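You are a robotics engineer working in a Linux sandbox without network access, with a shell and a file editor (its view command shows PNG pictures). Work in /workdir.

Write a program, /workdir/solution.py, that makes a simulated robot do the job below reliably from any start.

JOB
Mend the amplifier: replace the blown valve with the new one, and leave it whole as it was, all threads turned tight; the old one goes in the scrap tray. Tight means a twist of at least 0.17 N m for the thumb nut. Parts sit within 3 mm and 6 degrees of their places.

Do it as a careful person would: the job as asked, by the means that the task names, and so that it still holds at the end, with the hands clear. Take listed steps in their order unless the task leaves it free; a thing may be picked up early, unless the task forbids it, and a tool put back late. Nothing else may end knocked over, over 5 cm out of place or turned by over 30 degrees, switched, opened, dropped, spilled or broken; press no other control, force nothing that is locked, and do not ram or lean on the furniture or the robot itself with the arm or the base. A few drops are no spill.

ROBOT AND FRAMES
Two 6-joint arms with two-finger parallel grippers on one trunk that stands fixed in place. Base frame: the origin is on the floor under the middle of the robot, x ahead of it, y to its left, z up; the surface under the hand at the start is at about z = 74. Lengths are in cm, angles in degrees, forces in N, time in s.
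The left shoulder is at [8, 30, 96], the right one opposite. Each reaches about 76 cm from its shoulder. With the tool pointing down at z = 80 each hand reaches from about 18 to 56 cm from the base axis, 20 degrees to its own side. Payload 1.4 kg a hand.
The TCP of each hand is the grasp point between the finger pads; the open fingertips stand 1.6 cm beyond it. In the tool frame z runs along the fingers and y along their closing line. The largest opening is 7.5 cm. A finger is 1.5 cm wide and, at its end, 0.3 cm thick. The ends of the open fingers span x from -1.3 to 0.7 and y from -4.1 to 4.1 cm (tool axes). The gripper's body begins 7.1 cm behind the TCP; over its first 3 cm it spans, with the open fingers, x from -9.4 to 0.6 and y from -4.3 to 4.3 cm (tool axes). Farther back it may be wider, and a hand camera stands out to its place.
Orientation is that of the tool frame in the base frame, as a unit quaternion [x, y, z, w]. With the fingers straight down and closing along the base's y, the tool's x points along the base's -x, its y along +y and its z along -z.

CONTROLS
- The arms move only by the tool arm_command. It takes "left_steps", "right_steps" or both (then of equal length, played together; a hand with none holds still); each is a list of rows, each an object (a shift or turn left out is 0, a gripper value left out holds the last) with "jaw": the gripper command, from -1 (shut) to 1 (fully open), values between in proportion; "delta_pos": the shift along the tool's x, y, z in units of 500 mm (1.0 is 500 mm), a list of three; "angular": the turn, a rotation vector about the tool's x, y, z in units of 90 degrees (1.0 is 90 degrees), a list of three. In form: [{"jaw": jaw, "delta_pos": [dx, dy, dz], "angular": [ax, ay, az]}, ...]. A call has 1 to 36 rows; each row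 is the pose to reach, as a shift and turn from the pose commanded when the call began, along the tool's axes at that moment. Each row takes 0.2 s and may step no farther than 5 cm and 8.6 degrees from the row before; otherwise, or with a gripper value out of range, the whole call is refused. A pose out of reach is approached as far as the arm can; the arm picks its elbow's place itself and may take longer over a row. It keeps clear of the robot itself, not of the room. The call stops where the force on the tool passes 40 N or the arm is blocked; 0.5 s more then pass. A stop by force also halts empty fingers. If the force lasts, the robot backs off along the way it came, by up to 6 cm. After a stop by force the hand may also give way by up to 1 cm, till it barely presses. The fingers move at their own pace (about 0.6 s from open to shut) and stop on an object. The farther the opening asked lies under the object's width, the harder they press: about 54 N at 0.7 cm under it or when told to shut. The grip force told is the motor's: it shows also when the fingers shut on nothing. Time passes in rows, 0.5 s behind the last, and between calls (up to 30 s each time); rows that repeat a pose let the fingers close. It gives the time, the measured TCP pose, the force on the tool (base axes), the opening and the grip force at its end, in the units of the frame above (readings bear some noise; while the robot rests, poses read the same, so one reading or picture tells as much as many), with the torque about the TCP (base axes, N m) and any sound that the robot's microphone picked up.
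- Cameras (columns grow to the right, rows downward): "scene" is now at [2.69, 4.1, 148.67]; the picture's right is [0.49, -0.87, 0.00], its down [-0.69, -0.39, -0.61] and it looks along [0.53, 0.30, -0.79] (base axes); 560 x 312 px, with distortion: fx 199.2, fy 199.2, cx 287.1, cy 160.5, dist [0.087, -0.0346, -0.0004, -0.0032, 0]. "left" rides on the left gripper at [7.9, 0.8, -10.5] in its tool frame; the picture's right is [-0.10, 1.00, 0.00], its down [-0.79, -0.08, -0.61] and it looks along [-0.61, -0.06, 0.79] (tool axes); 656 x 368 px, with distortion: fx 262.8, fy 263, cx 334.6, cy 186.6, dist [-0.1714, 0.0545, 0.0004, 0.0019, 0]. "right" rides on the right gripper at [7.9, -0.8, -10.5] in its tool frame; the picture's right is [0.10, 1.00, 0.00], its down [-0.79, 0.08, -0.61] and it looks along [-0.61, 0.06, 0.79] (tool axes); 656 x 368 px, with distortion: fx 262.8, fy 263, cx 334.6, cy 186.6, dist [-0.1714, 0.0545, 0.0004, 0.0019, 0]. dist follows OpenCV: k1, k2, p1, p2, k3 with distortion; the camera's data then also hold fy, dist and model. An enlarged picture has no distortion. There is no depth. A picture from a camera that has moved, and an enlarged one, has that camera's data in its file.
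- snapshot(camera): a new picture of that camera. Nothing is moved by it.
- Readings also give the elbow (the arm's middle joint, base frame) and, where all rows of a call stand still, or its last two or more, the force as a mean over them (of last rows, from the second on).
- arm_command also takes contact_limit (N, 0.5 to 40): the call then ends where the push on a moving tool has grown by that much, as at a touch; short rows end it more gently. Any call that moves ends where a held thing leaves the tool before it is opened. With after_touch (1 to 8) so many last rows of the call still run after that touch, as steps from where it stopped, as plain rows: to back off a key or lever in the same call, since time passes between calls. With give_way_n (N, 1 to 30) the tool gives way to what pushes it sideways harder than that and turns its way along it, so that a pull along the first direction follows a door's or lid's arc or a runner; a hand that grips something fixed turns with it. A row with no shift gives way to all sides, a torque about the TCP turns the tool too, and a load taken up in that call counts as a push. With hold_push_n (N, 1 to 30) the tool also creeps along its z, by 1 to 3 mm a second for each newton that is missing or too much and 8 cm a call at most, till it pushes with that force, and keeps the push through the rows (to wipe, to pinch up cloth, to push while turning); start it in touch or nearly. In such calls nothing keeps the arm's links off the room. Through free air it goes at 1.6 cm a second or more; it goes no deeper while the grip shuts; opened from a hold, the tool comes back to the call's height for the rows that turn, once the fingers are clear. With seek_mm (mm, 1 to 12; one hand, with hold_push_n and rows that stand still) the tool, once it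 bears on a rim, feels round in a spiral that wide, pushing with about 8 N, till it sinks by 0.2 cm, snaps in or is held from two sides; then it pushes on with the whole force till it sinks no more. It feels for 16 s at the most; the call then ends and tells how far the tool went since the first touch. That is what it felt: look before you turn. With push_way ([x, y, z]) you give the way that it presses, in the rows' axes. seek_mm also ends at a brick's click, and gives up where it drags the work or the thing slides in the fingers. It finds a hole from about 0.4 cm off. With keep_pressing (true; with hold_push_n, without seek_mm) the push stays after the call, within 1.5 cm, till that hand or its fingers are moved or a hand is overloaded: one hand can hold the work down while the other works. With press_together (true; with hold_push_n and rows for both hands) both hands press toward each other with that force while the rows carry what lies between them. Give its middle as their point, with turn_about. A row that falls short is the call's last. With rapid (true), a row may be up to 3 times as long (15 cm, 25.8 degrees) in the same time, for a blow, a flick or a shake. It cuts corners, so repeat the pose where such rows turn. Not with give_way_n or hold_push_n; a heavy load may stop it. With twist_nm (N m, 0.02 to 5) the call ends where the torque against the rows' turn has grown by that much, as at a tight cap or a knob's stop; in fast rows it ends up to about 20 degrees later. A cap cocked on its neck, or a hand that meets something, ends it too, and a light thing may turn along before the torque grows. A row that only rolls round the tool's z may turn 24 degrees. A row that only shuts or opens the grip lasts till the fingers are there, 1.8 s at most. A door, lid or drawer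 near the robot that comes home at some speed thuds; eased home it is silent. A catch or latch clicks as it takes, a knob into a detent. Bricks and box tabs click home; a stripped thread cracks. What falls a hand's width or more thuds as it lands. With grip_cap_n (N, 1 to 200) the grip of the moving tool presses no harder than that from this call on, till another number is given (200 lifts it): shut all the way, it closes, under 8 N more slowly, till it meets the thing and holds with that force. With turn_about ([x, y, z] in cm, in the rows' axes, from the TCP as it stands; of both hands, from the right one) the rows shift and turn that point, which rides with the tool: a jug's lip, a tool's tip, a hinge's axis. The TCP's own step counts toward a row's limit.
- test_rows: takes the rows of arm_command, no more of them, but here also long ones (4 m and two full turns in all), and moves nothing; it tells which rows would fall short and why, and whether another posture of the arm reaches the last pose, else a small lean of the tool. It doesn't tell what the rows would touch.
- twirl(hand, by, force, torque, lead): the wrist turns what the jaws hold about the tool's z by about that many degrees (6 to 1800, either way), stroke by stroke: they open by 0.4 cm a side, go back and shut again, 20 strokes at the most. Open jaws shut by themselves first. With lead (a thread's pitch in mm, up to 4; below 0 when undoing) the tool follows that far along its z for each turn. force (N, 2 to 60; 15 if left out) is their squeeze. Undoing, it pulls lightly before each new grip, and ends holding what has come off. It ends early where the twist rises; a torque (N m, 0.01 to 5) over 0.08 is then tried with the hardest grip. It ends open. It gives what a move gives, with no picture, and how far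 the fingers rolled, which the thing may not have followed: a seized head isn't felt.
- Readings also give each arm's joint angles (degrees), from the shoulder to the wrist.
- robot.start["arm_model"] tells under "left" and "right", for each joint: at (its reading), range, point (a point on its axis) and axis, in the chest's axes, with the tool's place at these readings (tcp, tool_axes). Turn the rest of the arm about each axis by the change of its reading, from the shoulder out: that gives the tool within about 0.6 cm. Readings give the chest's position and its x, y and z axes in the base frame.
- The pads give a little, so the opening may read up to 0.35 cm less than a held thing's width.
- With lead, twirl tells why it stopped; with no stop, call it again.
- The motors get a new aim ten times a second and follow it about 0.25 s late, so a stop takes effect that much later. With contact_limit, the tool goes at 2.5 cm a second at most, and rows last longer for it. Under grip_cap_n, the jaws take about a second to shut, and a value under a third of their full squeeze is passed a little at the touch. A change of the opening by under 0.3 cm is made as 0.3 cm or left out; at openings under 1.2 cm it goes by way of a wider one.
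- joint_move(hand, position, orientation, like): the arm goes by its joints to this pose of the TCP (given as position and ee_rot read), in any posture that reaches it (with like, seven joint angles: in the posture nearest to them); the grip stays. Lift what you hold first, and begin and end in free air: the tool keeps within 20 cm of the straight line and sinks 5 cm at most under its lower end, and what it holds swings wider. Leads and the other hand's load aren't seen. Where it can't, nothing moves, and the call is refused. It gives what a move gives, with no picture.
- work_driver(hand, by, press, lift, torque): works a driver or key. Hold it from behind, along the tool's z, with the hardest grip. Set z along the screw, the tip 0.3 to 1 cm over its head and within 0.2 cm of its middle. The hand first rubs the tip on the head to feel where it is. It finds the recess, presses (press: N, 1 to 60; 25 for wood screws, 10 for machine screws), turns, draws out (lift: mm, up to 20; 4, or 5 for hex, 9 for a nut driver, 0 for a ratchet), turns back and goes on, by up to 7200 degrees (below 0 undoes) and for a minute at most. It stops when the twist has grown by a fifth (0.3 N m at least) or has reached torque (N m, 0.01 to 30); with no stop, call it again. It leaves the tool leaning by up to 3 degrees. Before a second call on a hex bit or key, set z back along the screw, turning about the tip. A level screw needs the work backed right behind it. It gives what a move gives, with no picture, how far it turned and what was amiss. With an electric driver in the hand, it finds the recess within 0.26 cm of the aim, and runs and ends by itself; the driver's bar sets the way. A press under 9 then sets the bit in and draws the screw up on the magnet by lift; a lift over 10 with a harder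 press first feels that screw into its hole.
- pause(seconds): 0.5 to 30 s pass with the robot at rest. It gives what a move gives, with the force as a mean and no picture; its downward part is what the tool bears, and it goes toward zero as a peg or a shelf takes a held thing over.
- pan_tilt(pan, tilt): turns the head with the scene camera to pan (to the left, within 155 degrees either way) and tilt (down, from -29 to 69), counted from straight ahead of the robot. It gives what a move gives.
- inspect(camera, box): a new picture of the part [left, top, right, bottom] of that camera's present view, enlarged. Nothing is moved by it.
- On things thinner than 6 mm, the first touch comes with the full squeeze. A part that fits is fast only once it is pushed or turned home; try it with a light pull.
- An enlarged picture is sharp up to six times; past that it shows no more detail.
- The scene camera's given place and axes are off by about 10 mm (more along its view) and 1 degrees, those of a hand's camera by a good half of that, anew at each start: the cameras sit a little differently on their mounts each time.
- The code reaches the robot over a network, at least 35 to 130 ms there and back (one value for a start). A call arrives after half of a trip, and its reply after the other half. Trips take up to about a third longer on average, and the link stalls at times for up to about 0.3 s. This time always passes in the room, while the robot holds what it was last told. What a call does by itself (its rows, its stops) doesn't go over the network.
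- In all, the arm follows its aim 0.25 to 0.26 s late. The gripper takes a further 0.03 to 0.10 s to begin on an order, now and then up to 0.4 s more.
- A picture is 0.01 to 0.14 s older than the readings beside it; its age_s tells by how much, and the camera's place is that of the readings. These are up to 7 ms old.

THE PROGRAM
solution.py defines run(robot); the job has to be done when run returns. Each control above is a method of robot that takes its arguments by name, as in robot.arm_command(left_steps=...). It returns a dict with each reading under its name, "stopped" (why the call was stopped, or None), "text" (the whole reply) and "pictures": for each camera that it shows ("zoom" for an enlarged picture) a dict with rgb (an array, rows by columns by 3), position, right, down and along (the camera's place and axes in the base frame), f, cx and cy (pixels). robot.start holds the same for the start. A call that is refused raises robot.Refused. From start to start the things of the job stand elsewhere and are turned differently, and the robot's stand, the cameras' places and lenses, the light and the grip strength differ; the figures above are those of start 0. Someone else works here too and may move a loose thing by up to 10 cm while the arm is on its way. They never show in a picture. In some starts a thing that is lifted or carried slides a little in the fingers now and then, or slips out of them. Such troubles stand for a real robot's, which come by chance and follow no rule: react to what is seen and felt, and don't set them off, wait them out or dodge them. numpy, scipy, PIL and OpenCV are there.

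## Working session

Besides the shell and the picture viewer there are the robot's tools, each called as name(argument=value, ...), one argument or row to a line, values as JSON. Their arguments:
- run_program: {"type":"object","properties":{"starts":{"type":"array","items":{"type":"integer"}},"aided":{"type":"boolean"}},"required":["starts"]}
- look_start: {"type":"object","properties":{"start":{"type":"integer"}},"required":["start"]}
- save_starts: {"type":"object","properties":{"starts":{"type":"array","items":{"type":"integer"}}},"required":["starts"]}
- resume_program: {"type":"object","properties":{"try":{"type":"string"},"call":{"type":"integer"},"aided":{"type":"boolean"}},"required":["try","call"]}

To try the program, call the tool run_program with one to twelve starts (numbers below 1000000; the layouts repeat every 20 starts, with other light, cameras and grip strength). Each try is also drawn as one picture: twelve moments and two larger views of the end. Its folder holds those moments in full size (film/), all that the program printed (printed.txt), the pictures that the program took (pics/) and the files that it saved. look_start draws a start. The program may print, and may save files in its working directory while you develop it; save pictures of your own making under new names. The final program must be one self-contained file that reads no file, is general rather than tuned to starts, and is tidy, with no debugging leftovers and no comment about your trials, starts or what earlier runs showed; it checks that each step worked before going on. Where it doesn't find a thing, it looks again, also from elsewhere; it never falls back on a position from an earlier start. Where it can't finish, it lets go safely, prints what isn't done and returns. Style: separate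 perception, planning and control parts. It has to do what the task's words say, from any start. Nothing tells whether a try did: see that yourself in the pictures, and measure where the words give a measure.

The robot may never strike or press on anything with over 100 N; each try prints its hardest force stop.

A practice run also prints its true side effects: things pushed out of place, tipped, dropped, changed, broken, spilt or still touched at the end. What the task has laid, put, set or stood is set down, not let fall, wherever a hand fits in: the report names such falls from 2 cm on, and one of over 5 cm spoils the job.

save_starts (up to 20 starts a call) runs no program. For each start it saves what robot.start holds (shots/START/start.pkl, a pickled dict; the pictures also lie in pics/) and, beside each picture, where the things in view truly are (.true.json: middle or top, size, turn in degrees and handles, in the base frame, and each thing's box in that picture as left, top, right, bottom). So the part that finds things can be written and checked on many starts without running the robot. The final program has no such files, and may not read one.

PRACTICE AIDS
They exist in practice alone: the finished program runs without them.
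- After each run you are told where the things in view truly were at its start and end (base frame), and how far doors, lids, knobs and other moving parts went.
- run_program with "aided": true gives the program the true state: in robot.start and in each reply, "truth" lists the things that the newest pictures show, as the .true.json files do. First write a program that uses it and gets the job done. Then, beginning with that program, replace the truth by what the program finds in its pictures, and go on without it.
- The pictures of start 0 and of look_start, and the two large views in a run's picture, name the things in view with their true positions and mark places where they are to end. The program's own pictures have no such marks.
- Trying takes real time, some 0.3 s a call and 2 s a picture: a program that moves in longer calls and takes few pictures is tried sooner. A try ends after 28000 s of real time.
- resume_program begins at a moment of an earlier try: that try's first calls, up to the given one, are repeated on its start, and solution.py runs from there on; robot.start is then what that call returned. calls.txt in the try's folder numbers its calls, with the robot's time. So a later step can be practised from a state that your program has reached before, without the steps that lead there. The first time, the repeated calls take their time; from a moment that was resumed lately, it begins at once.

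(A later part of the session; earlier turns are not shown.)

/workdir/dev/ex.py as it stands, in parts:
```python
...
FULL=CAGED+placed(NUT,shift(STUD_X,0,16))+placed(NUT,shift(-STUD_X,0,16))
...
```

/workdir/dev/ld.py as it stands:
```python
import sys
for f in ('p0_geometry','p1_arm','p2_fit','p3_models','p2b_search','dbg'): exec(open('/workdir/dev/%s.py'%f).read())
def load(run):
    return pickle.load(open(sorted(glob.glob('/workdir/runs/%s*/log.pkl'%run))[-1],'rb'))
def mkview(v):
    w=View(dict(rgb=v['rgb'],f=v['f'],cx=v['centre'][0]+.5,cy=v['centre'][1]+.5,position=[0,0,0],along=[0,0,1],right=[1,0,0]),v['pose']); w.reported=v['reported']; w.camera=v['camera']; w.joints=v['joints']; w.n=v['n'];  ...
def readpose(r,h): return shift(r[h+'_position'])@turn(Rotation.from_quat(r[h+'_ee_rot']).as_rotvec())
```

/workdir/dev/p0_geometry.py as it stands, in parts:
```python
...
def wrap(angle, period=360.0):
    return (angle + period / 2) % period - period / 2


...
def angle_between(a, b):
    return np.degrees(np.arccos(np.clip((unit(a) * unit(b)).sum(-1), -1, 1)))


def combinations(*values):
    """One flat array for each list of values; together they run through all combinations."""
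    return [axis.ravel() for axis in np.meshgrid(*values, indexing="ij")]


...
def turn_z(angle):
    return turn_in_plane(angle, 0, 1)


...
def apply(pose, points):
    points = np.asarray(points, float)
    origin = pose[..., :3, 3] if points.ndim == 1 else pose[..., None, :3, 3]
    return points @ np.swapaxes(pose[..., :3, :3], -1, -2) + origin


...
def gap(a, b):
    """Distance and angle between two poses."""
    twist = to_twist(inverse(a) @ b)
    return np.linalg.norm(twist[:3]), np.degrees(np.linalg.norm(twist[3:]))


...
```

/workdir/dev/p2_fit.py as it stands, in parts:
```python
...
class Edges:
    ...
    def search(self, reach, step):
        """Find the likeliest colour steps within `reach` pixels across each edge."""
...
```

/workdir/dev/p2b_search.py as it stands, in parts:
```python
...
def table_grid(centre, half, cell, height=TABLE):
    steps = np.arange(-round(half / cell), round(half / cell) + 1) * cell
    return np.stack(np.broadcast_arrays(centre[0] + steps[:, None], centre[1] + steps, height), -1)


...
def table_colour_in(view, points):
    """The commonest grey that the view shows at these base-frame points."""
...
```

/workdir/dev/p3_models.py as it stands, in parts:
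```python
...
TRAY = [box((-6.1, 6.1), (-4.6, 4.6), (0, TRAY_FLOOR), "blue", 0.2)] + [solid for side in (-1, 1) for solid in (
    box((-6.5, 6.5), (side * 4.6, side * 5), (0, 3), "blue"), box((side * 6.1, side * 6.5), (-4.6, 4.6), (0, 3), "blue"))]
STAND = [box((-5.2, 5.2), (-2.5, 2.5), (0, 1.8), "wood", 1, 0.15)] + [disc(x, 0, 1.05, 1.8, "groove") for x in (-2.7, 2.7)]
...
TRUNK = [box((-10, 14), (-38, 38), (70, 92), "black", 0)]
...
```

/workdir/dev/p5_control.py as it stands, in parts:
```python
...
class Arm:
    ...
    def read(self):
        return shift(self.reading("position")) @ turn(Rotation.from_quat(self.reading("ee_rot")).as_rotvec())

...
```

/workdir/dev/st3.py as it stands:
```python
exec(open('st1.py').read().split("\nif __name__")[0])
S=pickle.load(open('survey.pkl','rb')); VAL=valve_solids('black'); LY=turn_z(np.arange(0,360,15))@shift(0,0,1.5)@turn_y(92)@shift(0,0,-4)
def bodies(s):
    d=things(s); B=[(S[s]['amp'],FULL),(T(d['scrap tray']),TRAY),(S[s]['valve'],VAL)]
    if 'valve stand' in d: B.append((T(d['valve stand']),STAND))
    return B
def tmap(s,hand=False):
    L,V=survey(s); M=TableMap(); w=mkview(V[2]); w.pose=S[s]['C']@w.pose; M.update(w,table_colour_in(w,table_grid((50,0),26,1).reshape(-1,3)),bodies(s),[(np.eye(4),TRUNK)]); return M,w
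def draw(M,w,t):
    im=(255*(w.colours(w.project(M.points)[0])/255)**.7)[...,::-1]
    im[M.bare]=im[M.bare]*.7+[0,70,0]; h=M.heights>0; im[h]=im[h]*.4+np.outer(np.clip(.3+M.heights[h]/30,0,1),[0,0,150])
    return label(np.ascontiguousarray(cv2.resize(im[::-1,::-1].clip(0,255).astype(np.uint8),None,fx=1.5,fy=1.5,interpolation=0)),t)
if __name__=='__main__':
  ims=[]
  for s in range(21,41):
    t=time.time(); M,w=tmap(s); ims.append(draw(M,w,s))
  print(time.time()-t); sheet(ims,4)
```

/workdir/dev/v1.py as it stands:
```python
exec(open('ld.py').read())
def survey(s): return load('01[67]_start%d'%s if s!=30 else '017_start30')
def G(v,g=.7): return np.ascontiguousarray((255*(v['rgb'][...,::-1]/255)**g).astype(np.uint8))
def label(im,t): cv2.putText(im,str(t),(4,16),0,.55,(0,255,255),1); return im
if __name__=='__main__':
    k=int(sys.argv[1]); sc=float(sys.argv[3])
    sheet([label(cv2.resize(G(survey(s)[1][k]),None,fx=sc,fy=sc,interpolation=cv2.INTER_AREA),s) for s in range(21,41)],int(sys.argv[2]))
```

resume_program(
  try="012_start0",
  call=207,
  aided=true,
)

```text
start 0: the program ran to its end; ended at 401 s after 42 calls; force stops 0; side effects: va blown is still touched; picture: runs/019_start0/film.png
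truly, at the start (base frame, cm): valve amplifier middle [47.5, 13.7, 82.6], turned -83.0 degrees; guard cage middle [43.8, 13.2, 85.7], turned -83.0 degrees; new valve middle [65.1, 4.6, 75.5], turned -152.0 degrees; valve shield middle [43.7, 13.2, 83.8], turned -83.0 degrees; thumb nut middle [43.0, 20.0, 90.6], turned -83.0 degrees; thumb nut middle [44.5, 6.5, 90.6], turned -83.0 degrees; scrap tray top [50.8, -8.6, 74.4], turned -76.0 degrees; transistor middle [49.7, -35.0, 74.7], turned -90.0 degrees; transistor middle [43.7, -41.2, 74.7], turned -90.0 degrees; yellow potentiometer middle [49.7, -41.2, 75.7], turned -90.0 degrees; white jack socket middle [55.7, -34.8, 74.7], turned -90.0 degrees; pedal battery middle [42.7, -48.2, 74.8], turned -90.0 degrees; black jack socket middle [61.7, -35.2, 74.7], turned -90.0 degrees; circuit board middle [54.2, -48.2, 75.6], turned -90.0 degrees; parts rest middle [54.2, -48.2, 74.6], turned -90.0 degrees; scrap tray middle [50.8, -8.6, 75.5], turned 104.0 degrees
truly, at the end (base frame, cm): valve amplifier middle [47.5, 13.7, 82.6], turned -83.0 degrees; keeper bar middle [36.7, 13.1, 74.4], turned -83.0 degrees; guard cage middle [52.2, 40.6, 80.3], turned -110.0 degrees; new valve middle [65.1, 4.6, 75.5], turned -152.0 degrees; valve shield middle [44.4, 31.6, 78.4], turned -90.0 degrees; thumb nut middle [38.4, 30.8, 74.6], turned -115.0 degrees; thumb nut middle [38.4, 35.8, 74.6], turned 157.0 degrees; blown valve middle [46.2, 12.1, 86.8], turned -84.0 degrees; scrap tray top [50.8, -8.6, 74.4], turned -76.0 degrees; scrap tray middle [50.8, -8.6, 75.5], turned 104.0 degrees; transistor middle [43.7, -41.2, 74.7], turned -90.0 degrees; transistor middle [49.7, -35.0, 74.7], turned -90.0 degrees; valve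 stand middle [61.7, -10.2, 74.9], turned -90.0 degrees; yellow potentiometer middle [49.7, -41.2, 75.7], turned -90.0 degrees; pedal battery middle [42.7, -48.2, 74.8], turned -90.0 degrees; white jack socket middle [55.7, -34.8, 74.7], turned -90.0 degrees
amp 2 left sup 0.93 amt 455 surprise 1.5 [ 0.03 -0.04  0.    0.25  0.12  0.09]
 peck (0, 0) pre [ 0.1  -0.02  0.51] end [ 0.14 -0.01 -0.47] Fz 0.6 [([43.8, 13.2, 84.5], -83.0, 0)]
push 0 t 350.8 F [0.7 0.  0.2] T [ 0.02 -0.01 -0.01] w 2.81 g 31.5 [-0.03 -0.08  0.25] [([43.7, 13.2, 83.9], 0, [79.9, 87.9])]
push 5 t 352.4 F [ 0.  -1.2  3.5] T [0.03 0.03 0.  ] w 2.81 g 32.5 [-0.05  0.02 -0.12] [([43.7, 13.3, 83.6], 0, [79.6, 87.6])]
push 0 t 353.9 F [-0.7  0.3 -0.7] T [-0.01  0.    0.04] w 2.81 g 32.0 [-0.02 -0.03  0.01] [([43.7, 13.3, 83.6], 0, [79.6, 87.7])]
  pull 3 Fz -0.7 0.28 [79.9, 87.9]
  pull 5 Fz -1.9 0.64 [80.2, 88.2]
  pull 7 Fz -0.5 1.05 [80.6, 88.7]
 peck (0, 0) pre [ 0.04 -0.06  0.4 ] end [ 0.06 -0.07 -0.39] Fz 0.4 [([43.7, 13.3, 84.6], -83.0, 1)]
push 10 t 365.0 F [ 0.6 -1.8 11. ] T [0.05 0.11 0.01] w 2.81 g 32.6 [-0.14 -0.09 -0.22] [([43.7, 13.2, 83.6], 0, [79.6, 87.6])]
push 0 t 366.6 F [-7.8  2.9 -1.5] T [-0.03 -0.08  0.03] w 2.81 g 32.1 [ 0.    0.   -0.03] [([43.7, 13.2, 83.6], 0, [79.6, 87.7])]
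  pull 3 Fz -1.0 0.23 [79.8, 87.9]
  pull 5 Fz -1.3 0.57 [80.1, 88.2]
  pull 7 Fz -2.6 1.49 [81.0, 89.2]
 peck (0, 0) pre [ 0.11 -0.01  0.6 ] end [ 0.21 -0.08 -0.37] Fz -0.9 [([43.7, 13.2, 84.6], -84.0, 1)]
push 20 t 377.6 F [ 3.1 -1.7 18.5] T [0.14 0.05 0.  ] w 2.81 g 32.0 [-0.34  0.05 -0.45] [([43.7, 13.3, 83.6], 1, [79.6, 87.6])]
push 0 t 379.2 F [-1.5  0.7 -0.7] T [-0.01 -0.1  -0.02] w 2.81 g 32.3 [-0.06 -0.18  0.03] [([43.7, 13.2, 83.6], 1, [79.6, 87.7])]
  pull 3 Fz -1.0 0.31 [79.9, 87.9]
  pull 5 Fz -4.4 0.65 [80.2, 88.2]
  pull 7 Fz -2.7 1.34 [80.8, 89.0]
 peck (0, 0) pre [-0.03 -0.19  0.47] end [ 0.03 -0.05 -0.37] Fz 0.6 [([43.7, 13.2, 84.6], -84.0, 0)]
   [35] heard snap
push 28 t 390.2 F [ 3.  -1.7 25.9] T [ 0.19  0.27 -0.03] w 2.81 g 32.4 [-0.56 -0.01 -0.87] [([43.7, 13.2, 83.5], 0, [79.5, 87.5])]
push 34 t 391.8 F [ 3.5 -1.6 27.8] T [ 0.26  0.12 -0.01] w 2.81 g 32.0 [-0.7   0.13 -1.34] [([43.7, 13.3, 83.5], 0, [79.5, 87.5])]
push 0 t 393.4 F [ 5.1 -1.4 -2. ] T [ 0.01  0.06 -0.09] w 2.81 g 31.7 [ 0.01 -0.09 -0.11] [([43.7, 13.2, 83.5], 0, [79.5, 87.5])]
  pull 3 Fz -4.0 -0.07 [79.5, 87.5]
  pull 5 Fz -5.0 -0.01 [79.5, 87.5]
  pull 7 Fz -7.7 0.02 [79.5, 87.5]
  pull 9 Fz -8.3 0.07 [79.5, 87.5]
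   [42] heard pop
  pull 12 Fz -1.0 3.14 [82.5, 91.0]
```

```bash
cd /workdir/dev; cat > st5.py <<'E'
exec(open('st3.py').read().split("\nif __name__")[0])
def scan(view,colour,solids,attitudes,centres,radius,others,count=3):
    found=[f for c in centres for f in search(view,colour,solids,attitudes,c,radius,others,2)]
    found.sort(key=lambda f:-f[0]); out=[]
    for sc,p in found[:2*count]:
        f=search(view,colour,solids,attitudes,p[:3,3],4,others,1)[0]
        if all(gap(f[1],o[1])[0]>2.5 or gap(f[1],o[1])[1]>40 for o in out): out.append(f)
    return sorted(out,key=lambda f:-f[0])[:count]
if __name__=='__main__':
  C=np.column_stack(combinations((33,62),(-45,-15,15,45),74))
  for s in range(21,41):
    L,V=survey(s); w=mkview(V[2]); w.pose=w.reported; col=table_colour_in(w,table_grid((50,0),26,1).reshape(-1,3)); B=bodies(s); o=''
    t=time.time(); F=scan(w,col,FULL,turn_z(np.arange(0,360,15)),C,16,[(np.eye(4),TRUNK)]); o+='amp '+' '.join('%.2f(%.0f,%.0f)'%(sc,*gap(p,B[0][0])) for sc,p in F)+' %.1fs'%(time.time()-t)
    oth=[(np.eye(4),TRUNK),(F[0][1],FULL)]
    for k,n in ((1,'tray'),(3,'stand')):
        t=time.time(); F=scan(w,col,[None,TRAY,None,STAND][k],turn_z(np.arange(0,180,15)),np.column_stack(combinations((30,60),(-45,0,45),74)),24,oth,2)
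        o+=' | %s '%n+' '.join('%.2f(%.0f,%.0f)'%(sc,gap(p,B[min(k,len(B)-1)][0])[0],wrap(gap(p,B[min(k,len(B)-1)][0])[1],180)) for sc,p in F)+' %.1fs'%(time.time()-t)
    print(s,o)
E
OMP_NUM_THREADS=1 python3 st5.py
```

```text
21 amp 0.34(1,3) 0.09(28,18) 0.09(27,177) 4.4s | tray 0.51(1,4) 0.08(24,19) 0.4s | stand 0.46(1,0) 0.08(33,60) 0.4s
22 amp 0.32(1,5) 0.11(86,5) 0.09(24,80) 4.3s | tray 0.47(2,0) 0.3s | stand 0.47(2,0) 0.28(34,-15) 0.4s
23 amp 0.42(1,1) 0.09(6,134) 0.06(33,164) 4.4s | tray 0.49(2,0) 0.4s | stand 0.51(2,0) 0.4s
24 amp 0.34(1,7) 0.20(2,8) 0.08(29,53) 6.1s | tray 0.37(1,0) 0.08(23,-45) 0.6s | stand 0.49(0,0) 0.4s
25 amp 0.35(2,4) 0.09(31,64) 0.08(32,64) 4.9s | tray 0.42(2,-4) 0.4s | stand 0.41(3,0) 0.09(17,-60) 0.4s
26 amp 0.34(1,5) 0.14(26,10) 0.12(85,5) 5.1s | tray 0.51(1,-7) 0.5s | stand 0.48(1,0) 0.30(37,-30) 0.6s
27 amp 0.31(3,7) 0.09(74,7) 0.05(37,52) 6.8s | tray 0.53(3,3) 0.4s | stand 0.51(3,0) 0.4s
28 amp 0.36(2,4) 5.9s | tray 0.50(1,0) 0.4s | stand 0.50(1,0) 0.29(40,-30) 0.5s
29 amp 0.37(2,1) 0.10(29,29) 0.09(38,16) 5.6s | tray 0.45(3,0) 0.08(31,60) 0.4s | stand 0.42(4,0) 0.10(25,-30) 0.4s
30 amp 0.34(2,1) 5.6s | tray 0.41(2,0) 0.08(40,-15) 0.4s | stand 0.47(2,0) 0.4s
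31 amp 0.39(1,2) 0.17(3,28) 0.09(27,28) 5.7s | tray 0.48(1,0) 0.09(30,60) 0.4s | stand 0.48(1,0) 0.10(26,-30) 0.5s
32 amp 0.33(1,6) 0.09(32,24) 0.09(32,99) 5.7s | tray 0.48(1,0) 0.36(1,-90) 0.4s | stand 0.48(1,0) 0.09(55,-15) 0.5s
33 amp 0.37(1,4) 5.2s | tray 0.44(1,0) 0.4s | stand 0.48(2,0) 0.28(38,-30) 0.6s
34 amp 0.32(1,4) 0.08(73,41) 5.5s | tray 0.48(1,0) 0.7s | stand 0.50(1,0) 0.32(39,-30) 0.5s
35 amp 0.36(3,3) 0.10(51,87) 0.06(85,87) 5.5s | tray 0.33(3,0) 0.07(28,-90) 0.4s | stand 0.49(4,0) 0.29(103,-15) 0.4s
36 amp 0.35(2,4) 5.1s | tray 0.52(2,0) 0.4s | stand 0.50(2,0) 0.30(40,-15) 0.7s
37 amp 0.31(3,7) 0.08(37,82) 5.2s | tray 0.50(3,4) 0.5s | stand 0.46(34,-15) 0.09(2,-86) 0.5s
38 amp 0.35(2,7) 0.07(33,158) 0.07(25,127) 5.2s | tray 0.45(3,-7) 0.4s | stand 0.44(4,0) 0.29(42,-15) 0.4s
39 amp 0.36(2,5) 0.09(30,40) 0.08(28,55) 5.0s | tray 0.52(1,3) 0.39(4,3) 0.4s | stand 0.49(1,0) 0.10(63,-30) 0.4s
40 amp 0.38(1,7) 0.09(31,173) 0.08(27,173) 5.1s | tray 0.47(1,1) 0.4s | stand 0.43(1,0) 0.30(39,0) 0.4s
```

```bash
cd /workdir/dev; cat > st6.py <<'E'
exec(open('st5.py').read().split("\nif __name__")[0])
for s in range(21,41):
    M,w=tmap(s); col=table_colour_in(w,table_grid((50,0),26,1).reshape(-1,3)); B=bodies(s); P=B.pop(2)[0]; c=apply(P,(0,0,4))
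    t=time.time(); F=scan(w,col,VAL,LY,np.column_stack(combinations((33,68),(-45,-10,25),74)),19,B+[(np.eye(4),TRUNK)],4)
    print(s,' '.join('%.2f(%.0f,%.0f)'%(sc,np.linalg.norm(apply(p,(0,0,4))-c),angle_between(p[:3,2],P[:3,2])) for sc,p in F),'%.1fs'%(time.time()-t))
E
OMP_NUM_THREADS=1 python3 st6.py
```

```text
21 0.36(0,9) 0.30(67,66) 0.24(74,155) 0.23(58,21) 1.5s
22 0.33(1,9) 0.23(31,51) 0.19(58,170) 0.19(78,66) 1.4s
23 0.42(0,3) 0.22(44,93) 0.21(59,167) 0.16(32,152) 1.4s
24 0.34(1,10) 0.25(27,115) 0.23(28,55) 0.21(50,55) 1.4s
25 0.39(1,12) 0.26(46,72) 0.25(55,72) 0.22(28,63) 1.5s
26 0.42(0,0) 0.28(42,135) 0.22(33,135) 0.17(57,120) 1.4s
27 0.41(0,0) 0.23(27,90) 0.20(56,0) 0.18(42,30) 1.5s
28 0.41(1,7) 0.20(39,7) 0.15(24,83) 0.14(33,83) 1.3s
29 0.37(1,10) 0.22(52,130) 0.15(31,144) 0.15(31,35) 1.4s
30 0.37(1,10) 0.23(39,145) 0.23(39,35) 0.20(34,100) 1.4s
31 0.46(0,6) 0.25(44,173) 0.14(30,81) 0.12(39,126) 1.4s
32 0.38(1,10) 0.31(49,85) 0.22(54,5) 0.22(52,5) 1.5s
33 0.31(1,1) 0.25(55,136) 0.24(41,76) 0.23(35,61) 1.4s
34 0.24(1,8) 0.20(32,37) 0.13(25,172) 0.12(66,172) 1.5s
35 0.33(0,5) 0.20(19,145) 0.18(23,35) 0.18(40,10) 1.5s
36 0.45(0,1) 0.29(37,149) 0.21(74,89) 0.21(32,149) 1.2s
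37 0.42(0,8) 0.23(41,112) 0.12(53,112) 0.12(51,171) 1.5s
38 0.39(0,7) 0.23(25,158) 0.19(19,172) 0.19(43,113) 1.5s
39 0.41(1,7) 0.33(71,37) 0.30(70,37) 0.25(71,53) 1.3s
40 0.34(1,7) 0.26(39,112) 0.18(40,52) 0.14(25,142) 1.4s
```

```bash
cd /workdir/dev; cat > t10.py <<'E'
exec(open('v1.py').read().split("if __name__")[0])
for s in range(21,41):
    L,V=survey(s); k=[i for i,l in enumerate(L) if l[0]=='arm_command'][0]; r=L[k][2]
    print(s,r['left_position'],r['right_position'],np.round(r['right_ee_rot'],2),r['head pan, tilt'] if 'head pan, tilt' in r else '')
print([k for k in r]); print(r['text'][:1500])
E
python3 t10.py | cut -c1-900; grep -h "stopped" ../runs/*/printed.txt | sort | uniq -c | head
```

```text
21 [39.93, 30.06, 100.72] [40.0, -30.06, 88.31] [0. 1. 0. 0.] [13.3, 64.0]
22 [40.4, 30.07, 100.16] [39.87, -30.3, 88.34] [ 0.  1. -0.  0.] [15.4, 60.3]
23 [39.85, 29.85, 100.73] [39.97, -29.98, 88.44] [-0.  1. -0.  0.] [-1.9, 60.5]
24 [40.12, 30.08, 100.43] [39.24, -30.08, 88.43] [ 0.    1.    0.   -0.01] [-19.1, 57.5]
25 [39.89, 29.87, 100.5] [39.74, -29.85, 88.39] [-0.  1.  0. -0.] [-4.5, 64.1]
26 [30.93, 29.89, 101.05] [40.1, -30.02, 88.44] [-0.    1.   -0.    0.01] [-7.7, 64.3]
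27 [39.79, 30.27, 100.39] [39.89, -30.2, 88.34] [ 0.  1. -0.  0.] [5.8, 55.8]
28 [30.7, 30.15, 100.19] [39.33, -30.28, 88.4] [ 0.    1.   -0.   -0.01] [32.2, 56.6]
29 [39.98, 29.79, 100.36] [39.86, -30.22, 88.36] [ 0.  1. -0.  0.] [22.6, 57.1]
30 [39.94, 30.13, 100.53] [30.76, -29.9, 88.43] [-0.  1.  0.  0.] [-45.6, 47.3]
31 [39.91, 29.98, 100.4] [39.89, -29.74, 88.31] [-0.  1.  0.  0.] [13.3, 53.3]
32 [39.8, 30.25, 100.34] [39.75, -29.79, 88.33] [-0.  1.  0. -0.] [-6.0, 60.6]
33 [30.33, 29.88, 100.81] [39.82, -29.93, 88.31] [-0.  1.  0.  0.] [25.2, 58.9]
34 [40.21, 29.75, 100.19] [40.07, -29.99, 88.31] [-0.  1. -0.  0.] [8.3, 47.0]
35 [39.41, 30.06, 100.09] [30.83, -29.92, 88.4] [-0.  1. -0.  0.] [-47.2, 59.4]
36 [18.55, 62.58, 100.41] [39.95, -29.96, 88.35] [-0.  1. -0.  0.] [18.2, 53.1]
37 [30.76, 29.92, 100.21] [39.8, -29.96, 88.45] [-0.  1. -0.  0.] [11.7, 52.5]
38 [39.88, 30.33, 100.5] [39.74, -30.29, 88.35] [ 0.  1. -0. -0.] [23.4, 61.6]
39 [39.64, 30.0, 100.64] [39.85, -30.06, 88.39] [0. 1. 0. 0.] [17.3, 57.9]
40 [40.04, 30.02, 100.42] [39.88, -30.03, 88.39] [-0.  1.  0.  0.] [5.8, 59.8]
['stopped', 'text', 'time_s', 'left_position', 'left_ee_rot', 'left_contact_force', 'left_torque', 'left_width', 'left_gripper_force', 'left_joint angles', 'left_elbow', 'right_position', 'right_ee_rot', 'right_contact_force', 'right_torque', 'right_width', 'right_gripper_force', 'right_joint angles', 'right_elbow', "left joints allow a turn about the tool's z of", 'chest position', 'chest axes', 'head pan, tilt', 'truth']
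time_s: 1.1
left_position: [40.04, 30.02, 100.42]
left_ee_rot: [0.0, 1.0, -0.003, 0.01]
left_contact_force: [-8.3, -0.7, -4.8]
left_torque: [-0.02, -0.12, 0.02]
left_width: 7.5
left_gripper_force: 0.0
left_joint angles: [-0.2, 25.0, 0.0, 68.3, 85.5, 89.6, -0.2]
left_elbow: [19.11, 30.0, 119.89]
right_position: [39.88, -30.03, 88.39]
right_ee_rot: [-0.001, 1.0, 0.002, 0.001]
right_contact_force: [0.1, 0.1, 0.2]
right_torque: [-0.02, 0.01, 0.01]
right_width: 7.5
right_gripper_force: 0.1
right_joint angles: [-0.1, 27.1, 0.0, 93.0, 59.8, 89.7, -0.3]
right_elbow: [20.0, -29.98, 119.49]
left joints allow a turn about the tool's z of: [120.0, -120.0]
chest position: [-0.02, -0.01, 96.0]
chest axes: [[1.0, 0.0, 0.0], [0.0, 1.0, 0.0], [0.0, 0.0, 1.0]]
head pan, tilt: [5.8, 59.8]
      1    [12] stopped: stopped in row 24 (left hand): the held thing left the tool; the commanded pose is now the measured one
      1    [24] stopped: the arm has no room for the strokes
      1    [26] stopped: stopped in row 4 (left hand): the force on the tool changed by as much as was asked; the commanded pose now lies on the row's line, as far along as the tool got
      1    [26] stopped: the arm has no room for the strokes
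      1    [28] stopped: the arm has no room for the strokes
      1 0.88 times; it has an f, cx and cy of its own {'position': array([ 26.69,   8.99, 106.98]), 'right': array([-0.61,  0.79,  0.07]), 'down': array([0.4 , 0.23, 0.89]), 'along': array([ 0.69,  0.57, -0.45]), 'f': 230.4, 'cx': 335.8, 'cy': 189.0, 'age_s': 0.048} ['stopped', 'text', '0.88 times; it has an f, cx and cy of its own', 'truth', 'pictures']
      1 143.1 ['fingers rolled: -3.0', 'strokes: 3', 'stopped: the arm has no room for the strokes'] 6.01 [   0.03    0.18    1.73   -1.18    2.65 -101.39] [-4.5 -1.1  0.2]
      1 194.7 ['fingers rolled: -3.0', 'strokes: 3', 'stopped: the arm has no room for the strokes'] 6.01 [   0.08    0.4     3.17   -2.05    3.72 -101.03] [0.2 0.1 0.2]
      1 245.7 ['fingers rolled: -3.0', 'strokes: 3', 'stopped: the arm has no room for the strokes'] 5.97 [   0.07    0.54    3.38   -1.15    4.03 -102.3 ] [1.2 0.3 1.4]
      1 {'stopped': None, 'text': 'left hand would fall short: row 2 (row 2: joint 4 at its end (1 is at the shoulder); short by 18.1 cm and 0.0 degrees; no clear posture reaches the last pose from here)', 'left hand would fall short': 'row 2 (row 2: joint 4 at its end (1 is at the shoulder); short by 18.1 cm and 0.0 degrees; no clear posture reaches the last pose from here)', 'truth': [{'name': 'valve amplifier', 'centre': [47.5, 13.7, 82.6], 'size': [24.0, 15.6, 17.3], 'yaw': -83.0, 'tilt': 0, 'foot_top_z': [74.0, 91.3]}, {'name': 'guard cage', 'centre': [43.8, 13.2, 85.7], 'size': [17.0, 5.6, 12.6], 'yaw': -83.0, 'tilt': 0, 'foot_top_z': [79.4, 92.0]}, {'name': 'new valve', 'centre': [65.1, 4.6, 75.5], 'size': [3.2, 3.2, 8.0], 'yaw': -152.0, 'tilt': 92, 'foot_top_z': [73.5, 77.5]}, {'name': 'valve shield', 'centre': [43.7, 13.2, 83.8], 'size': [4.1, 4.1,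 8.8], 'yaw': -83.0, 'tilt': 0, 'foot_top_z': [79.4, 88.2]}, {'name': 'thumb nut', 'centre': [43.0, 20.0, 90.6], 'size': [2.5, 2.4, 1.3], 'yaw': -83.0, 'tilt': 0, 'foot_top_z': [90.0, 91.3]}, {'name': 'thumb nut', 'centre': [44.5, 6.5, 90.6], 'size': [2.5, 2.4, 1.3], 'yaw': -83.0, 'tilt': 0, 'foot_top_z': [90.0, 91.3]}, {'name': 'scrap tray', 'top': [50.8, -8.6, 74.4], 'size': [12.2, 9.2], 'yaw': -76.0}, {'name': 'transistor', 'centre': [49.7, -35.0, 74.7], 'size': [1.0, 1.0, 1.4], 'yaw': -90.0, 'tilt': 0, 'foot_top_z': [74.0, 75.4]}, {'name': 'transistor', 'centre': [43.7, -41.2, 74.7], 'size': [1.0, 1.0, 1.4], 'yaw': -90.0, 'tilt': 0, 'foot_top_z': [74.0, 75.4]}, {'name': 'yellow potentiometer', 'centre': [49.7, -41.2, 75.7], 'size': [1.6, 1.6, 3.4], 'yaw': -90.0, 'tilt': 0, 'foot_top_z': [74.0, 77.4]}, {'name': 'white jack socket', 'centre': [55.7, -34.8, 74.7], 'size': [2.1, 1.5, 1.5], 'yaw': -90.0, 'tilt': 0, 'foot_top_z': [74.0, 75.5]}, {'name': 'pedal battery', 'centre': [42.7, -48.2, 74.8], 'size': [4.8, 2.6, 1.7], 'yaw': -90.0, 'tilt': 0, 'foot_top_z': [74.0, 75.7]}, {'name': 'black jack socket', 'centre': [61.7, -35.2, 74.7], 'size': [2.1, 1.5, 1.5], 'yaw': -90.0, 'tilt': 0, 'foot_top_z': [74.0, 75.5]}, {'name': 'circuit board', 'centre': [54.2, -48.2, 75.6], 'size': [5.2, 10.5, 0.6], 'yaw': -90.0, 'tilt': 0, 'foot_top_z': [75.3, 75.9]}, {'name': 'parts rest', 'centre': [54.2, -48.2, 74.6], 'size': [4.8, 11.2, 1.3], 'yaw': -90.0, 'tilt': 0, 'foot_top_z': [74.0, 75.3]}, {'name': 'scrap tray', 'centre': [50.8, -8.6, 75.5], 'size': [13.0, 10.0, 3.0], 'yaw': 104.0, 'tilt': 0, 'foot_top_z': [74.0, 77.0]}], 'pictures': {}} 0.21821880340576172
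```

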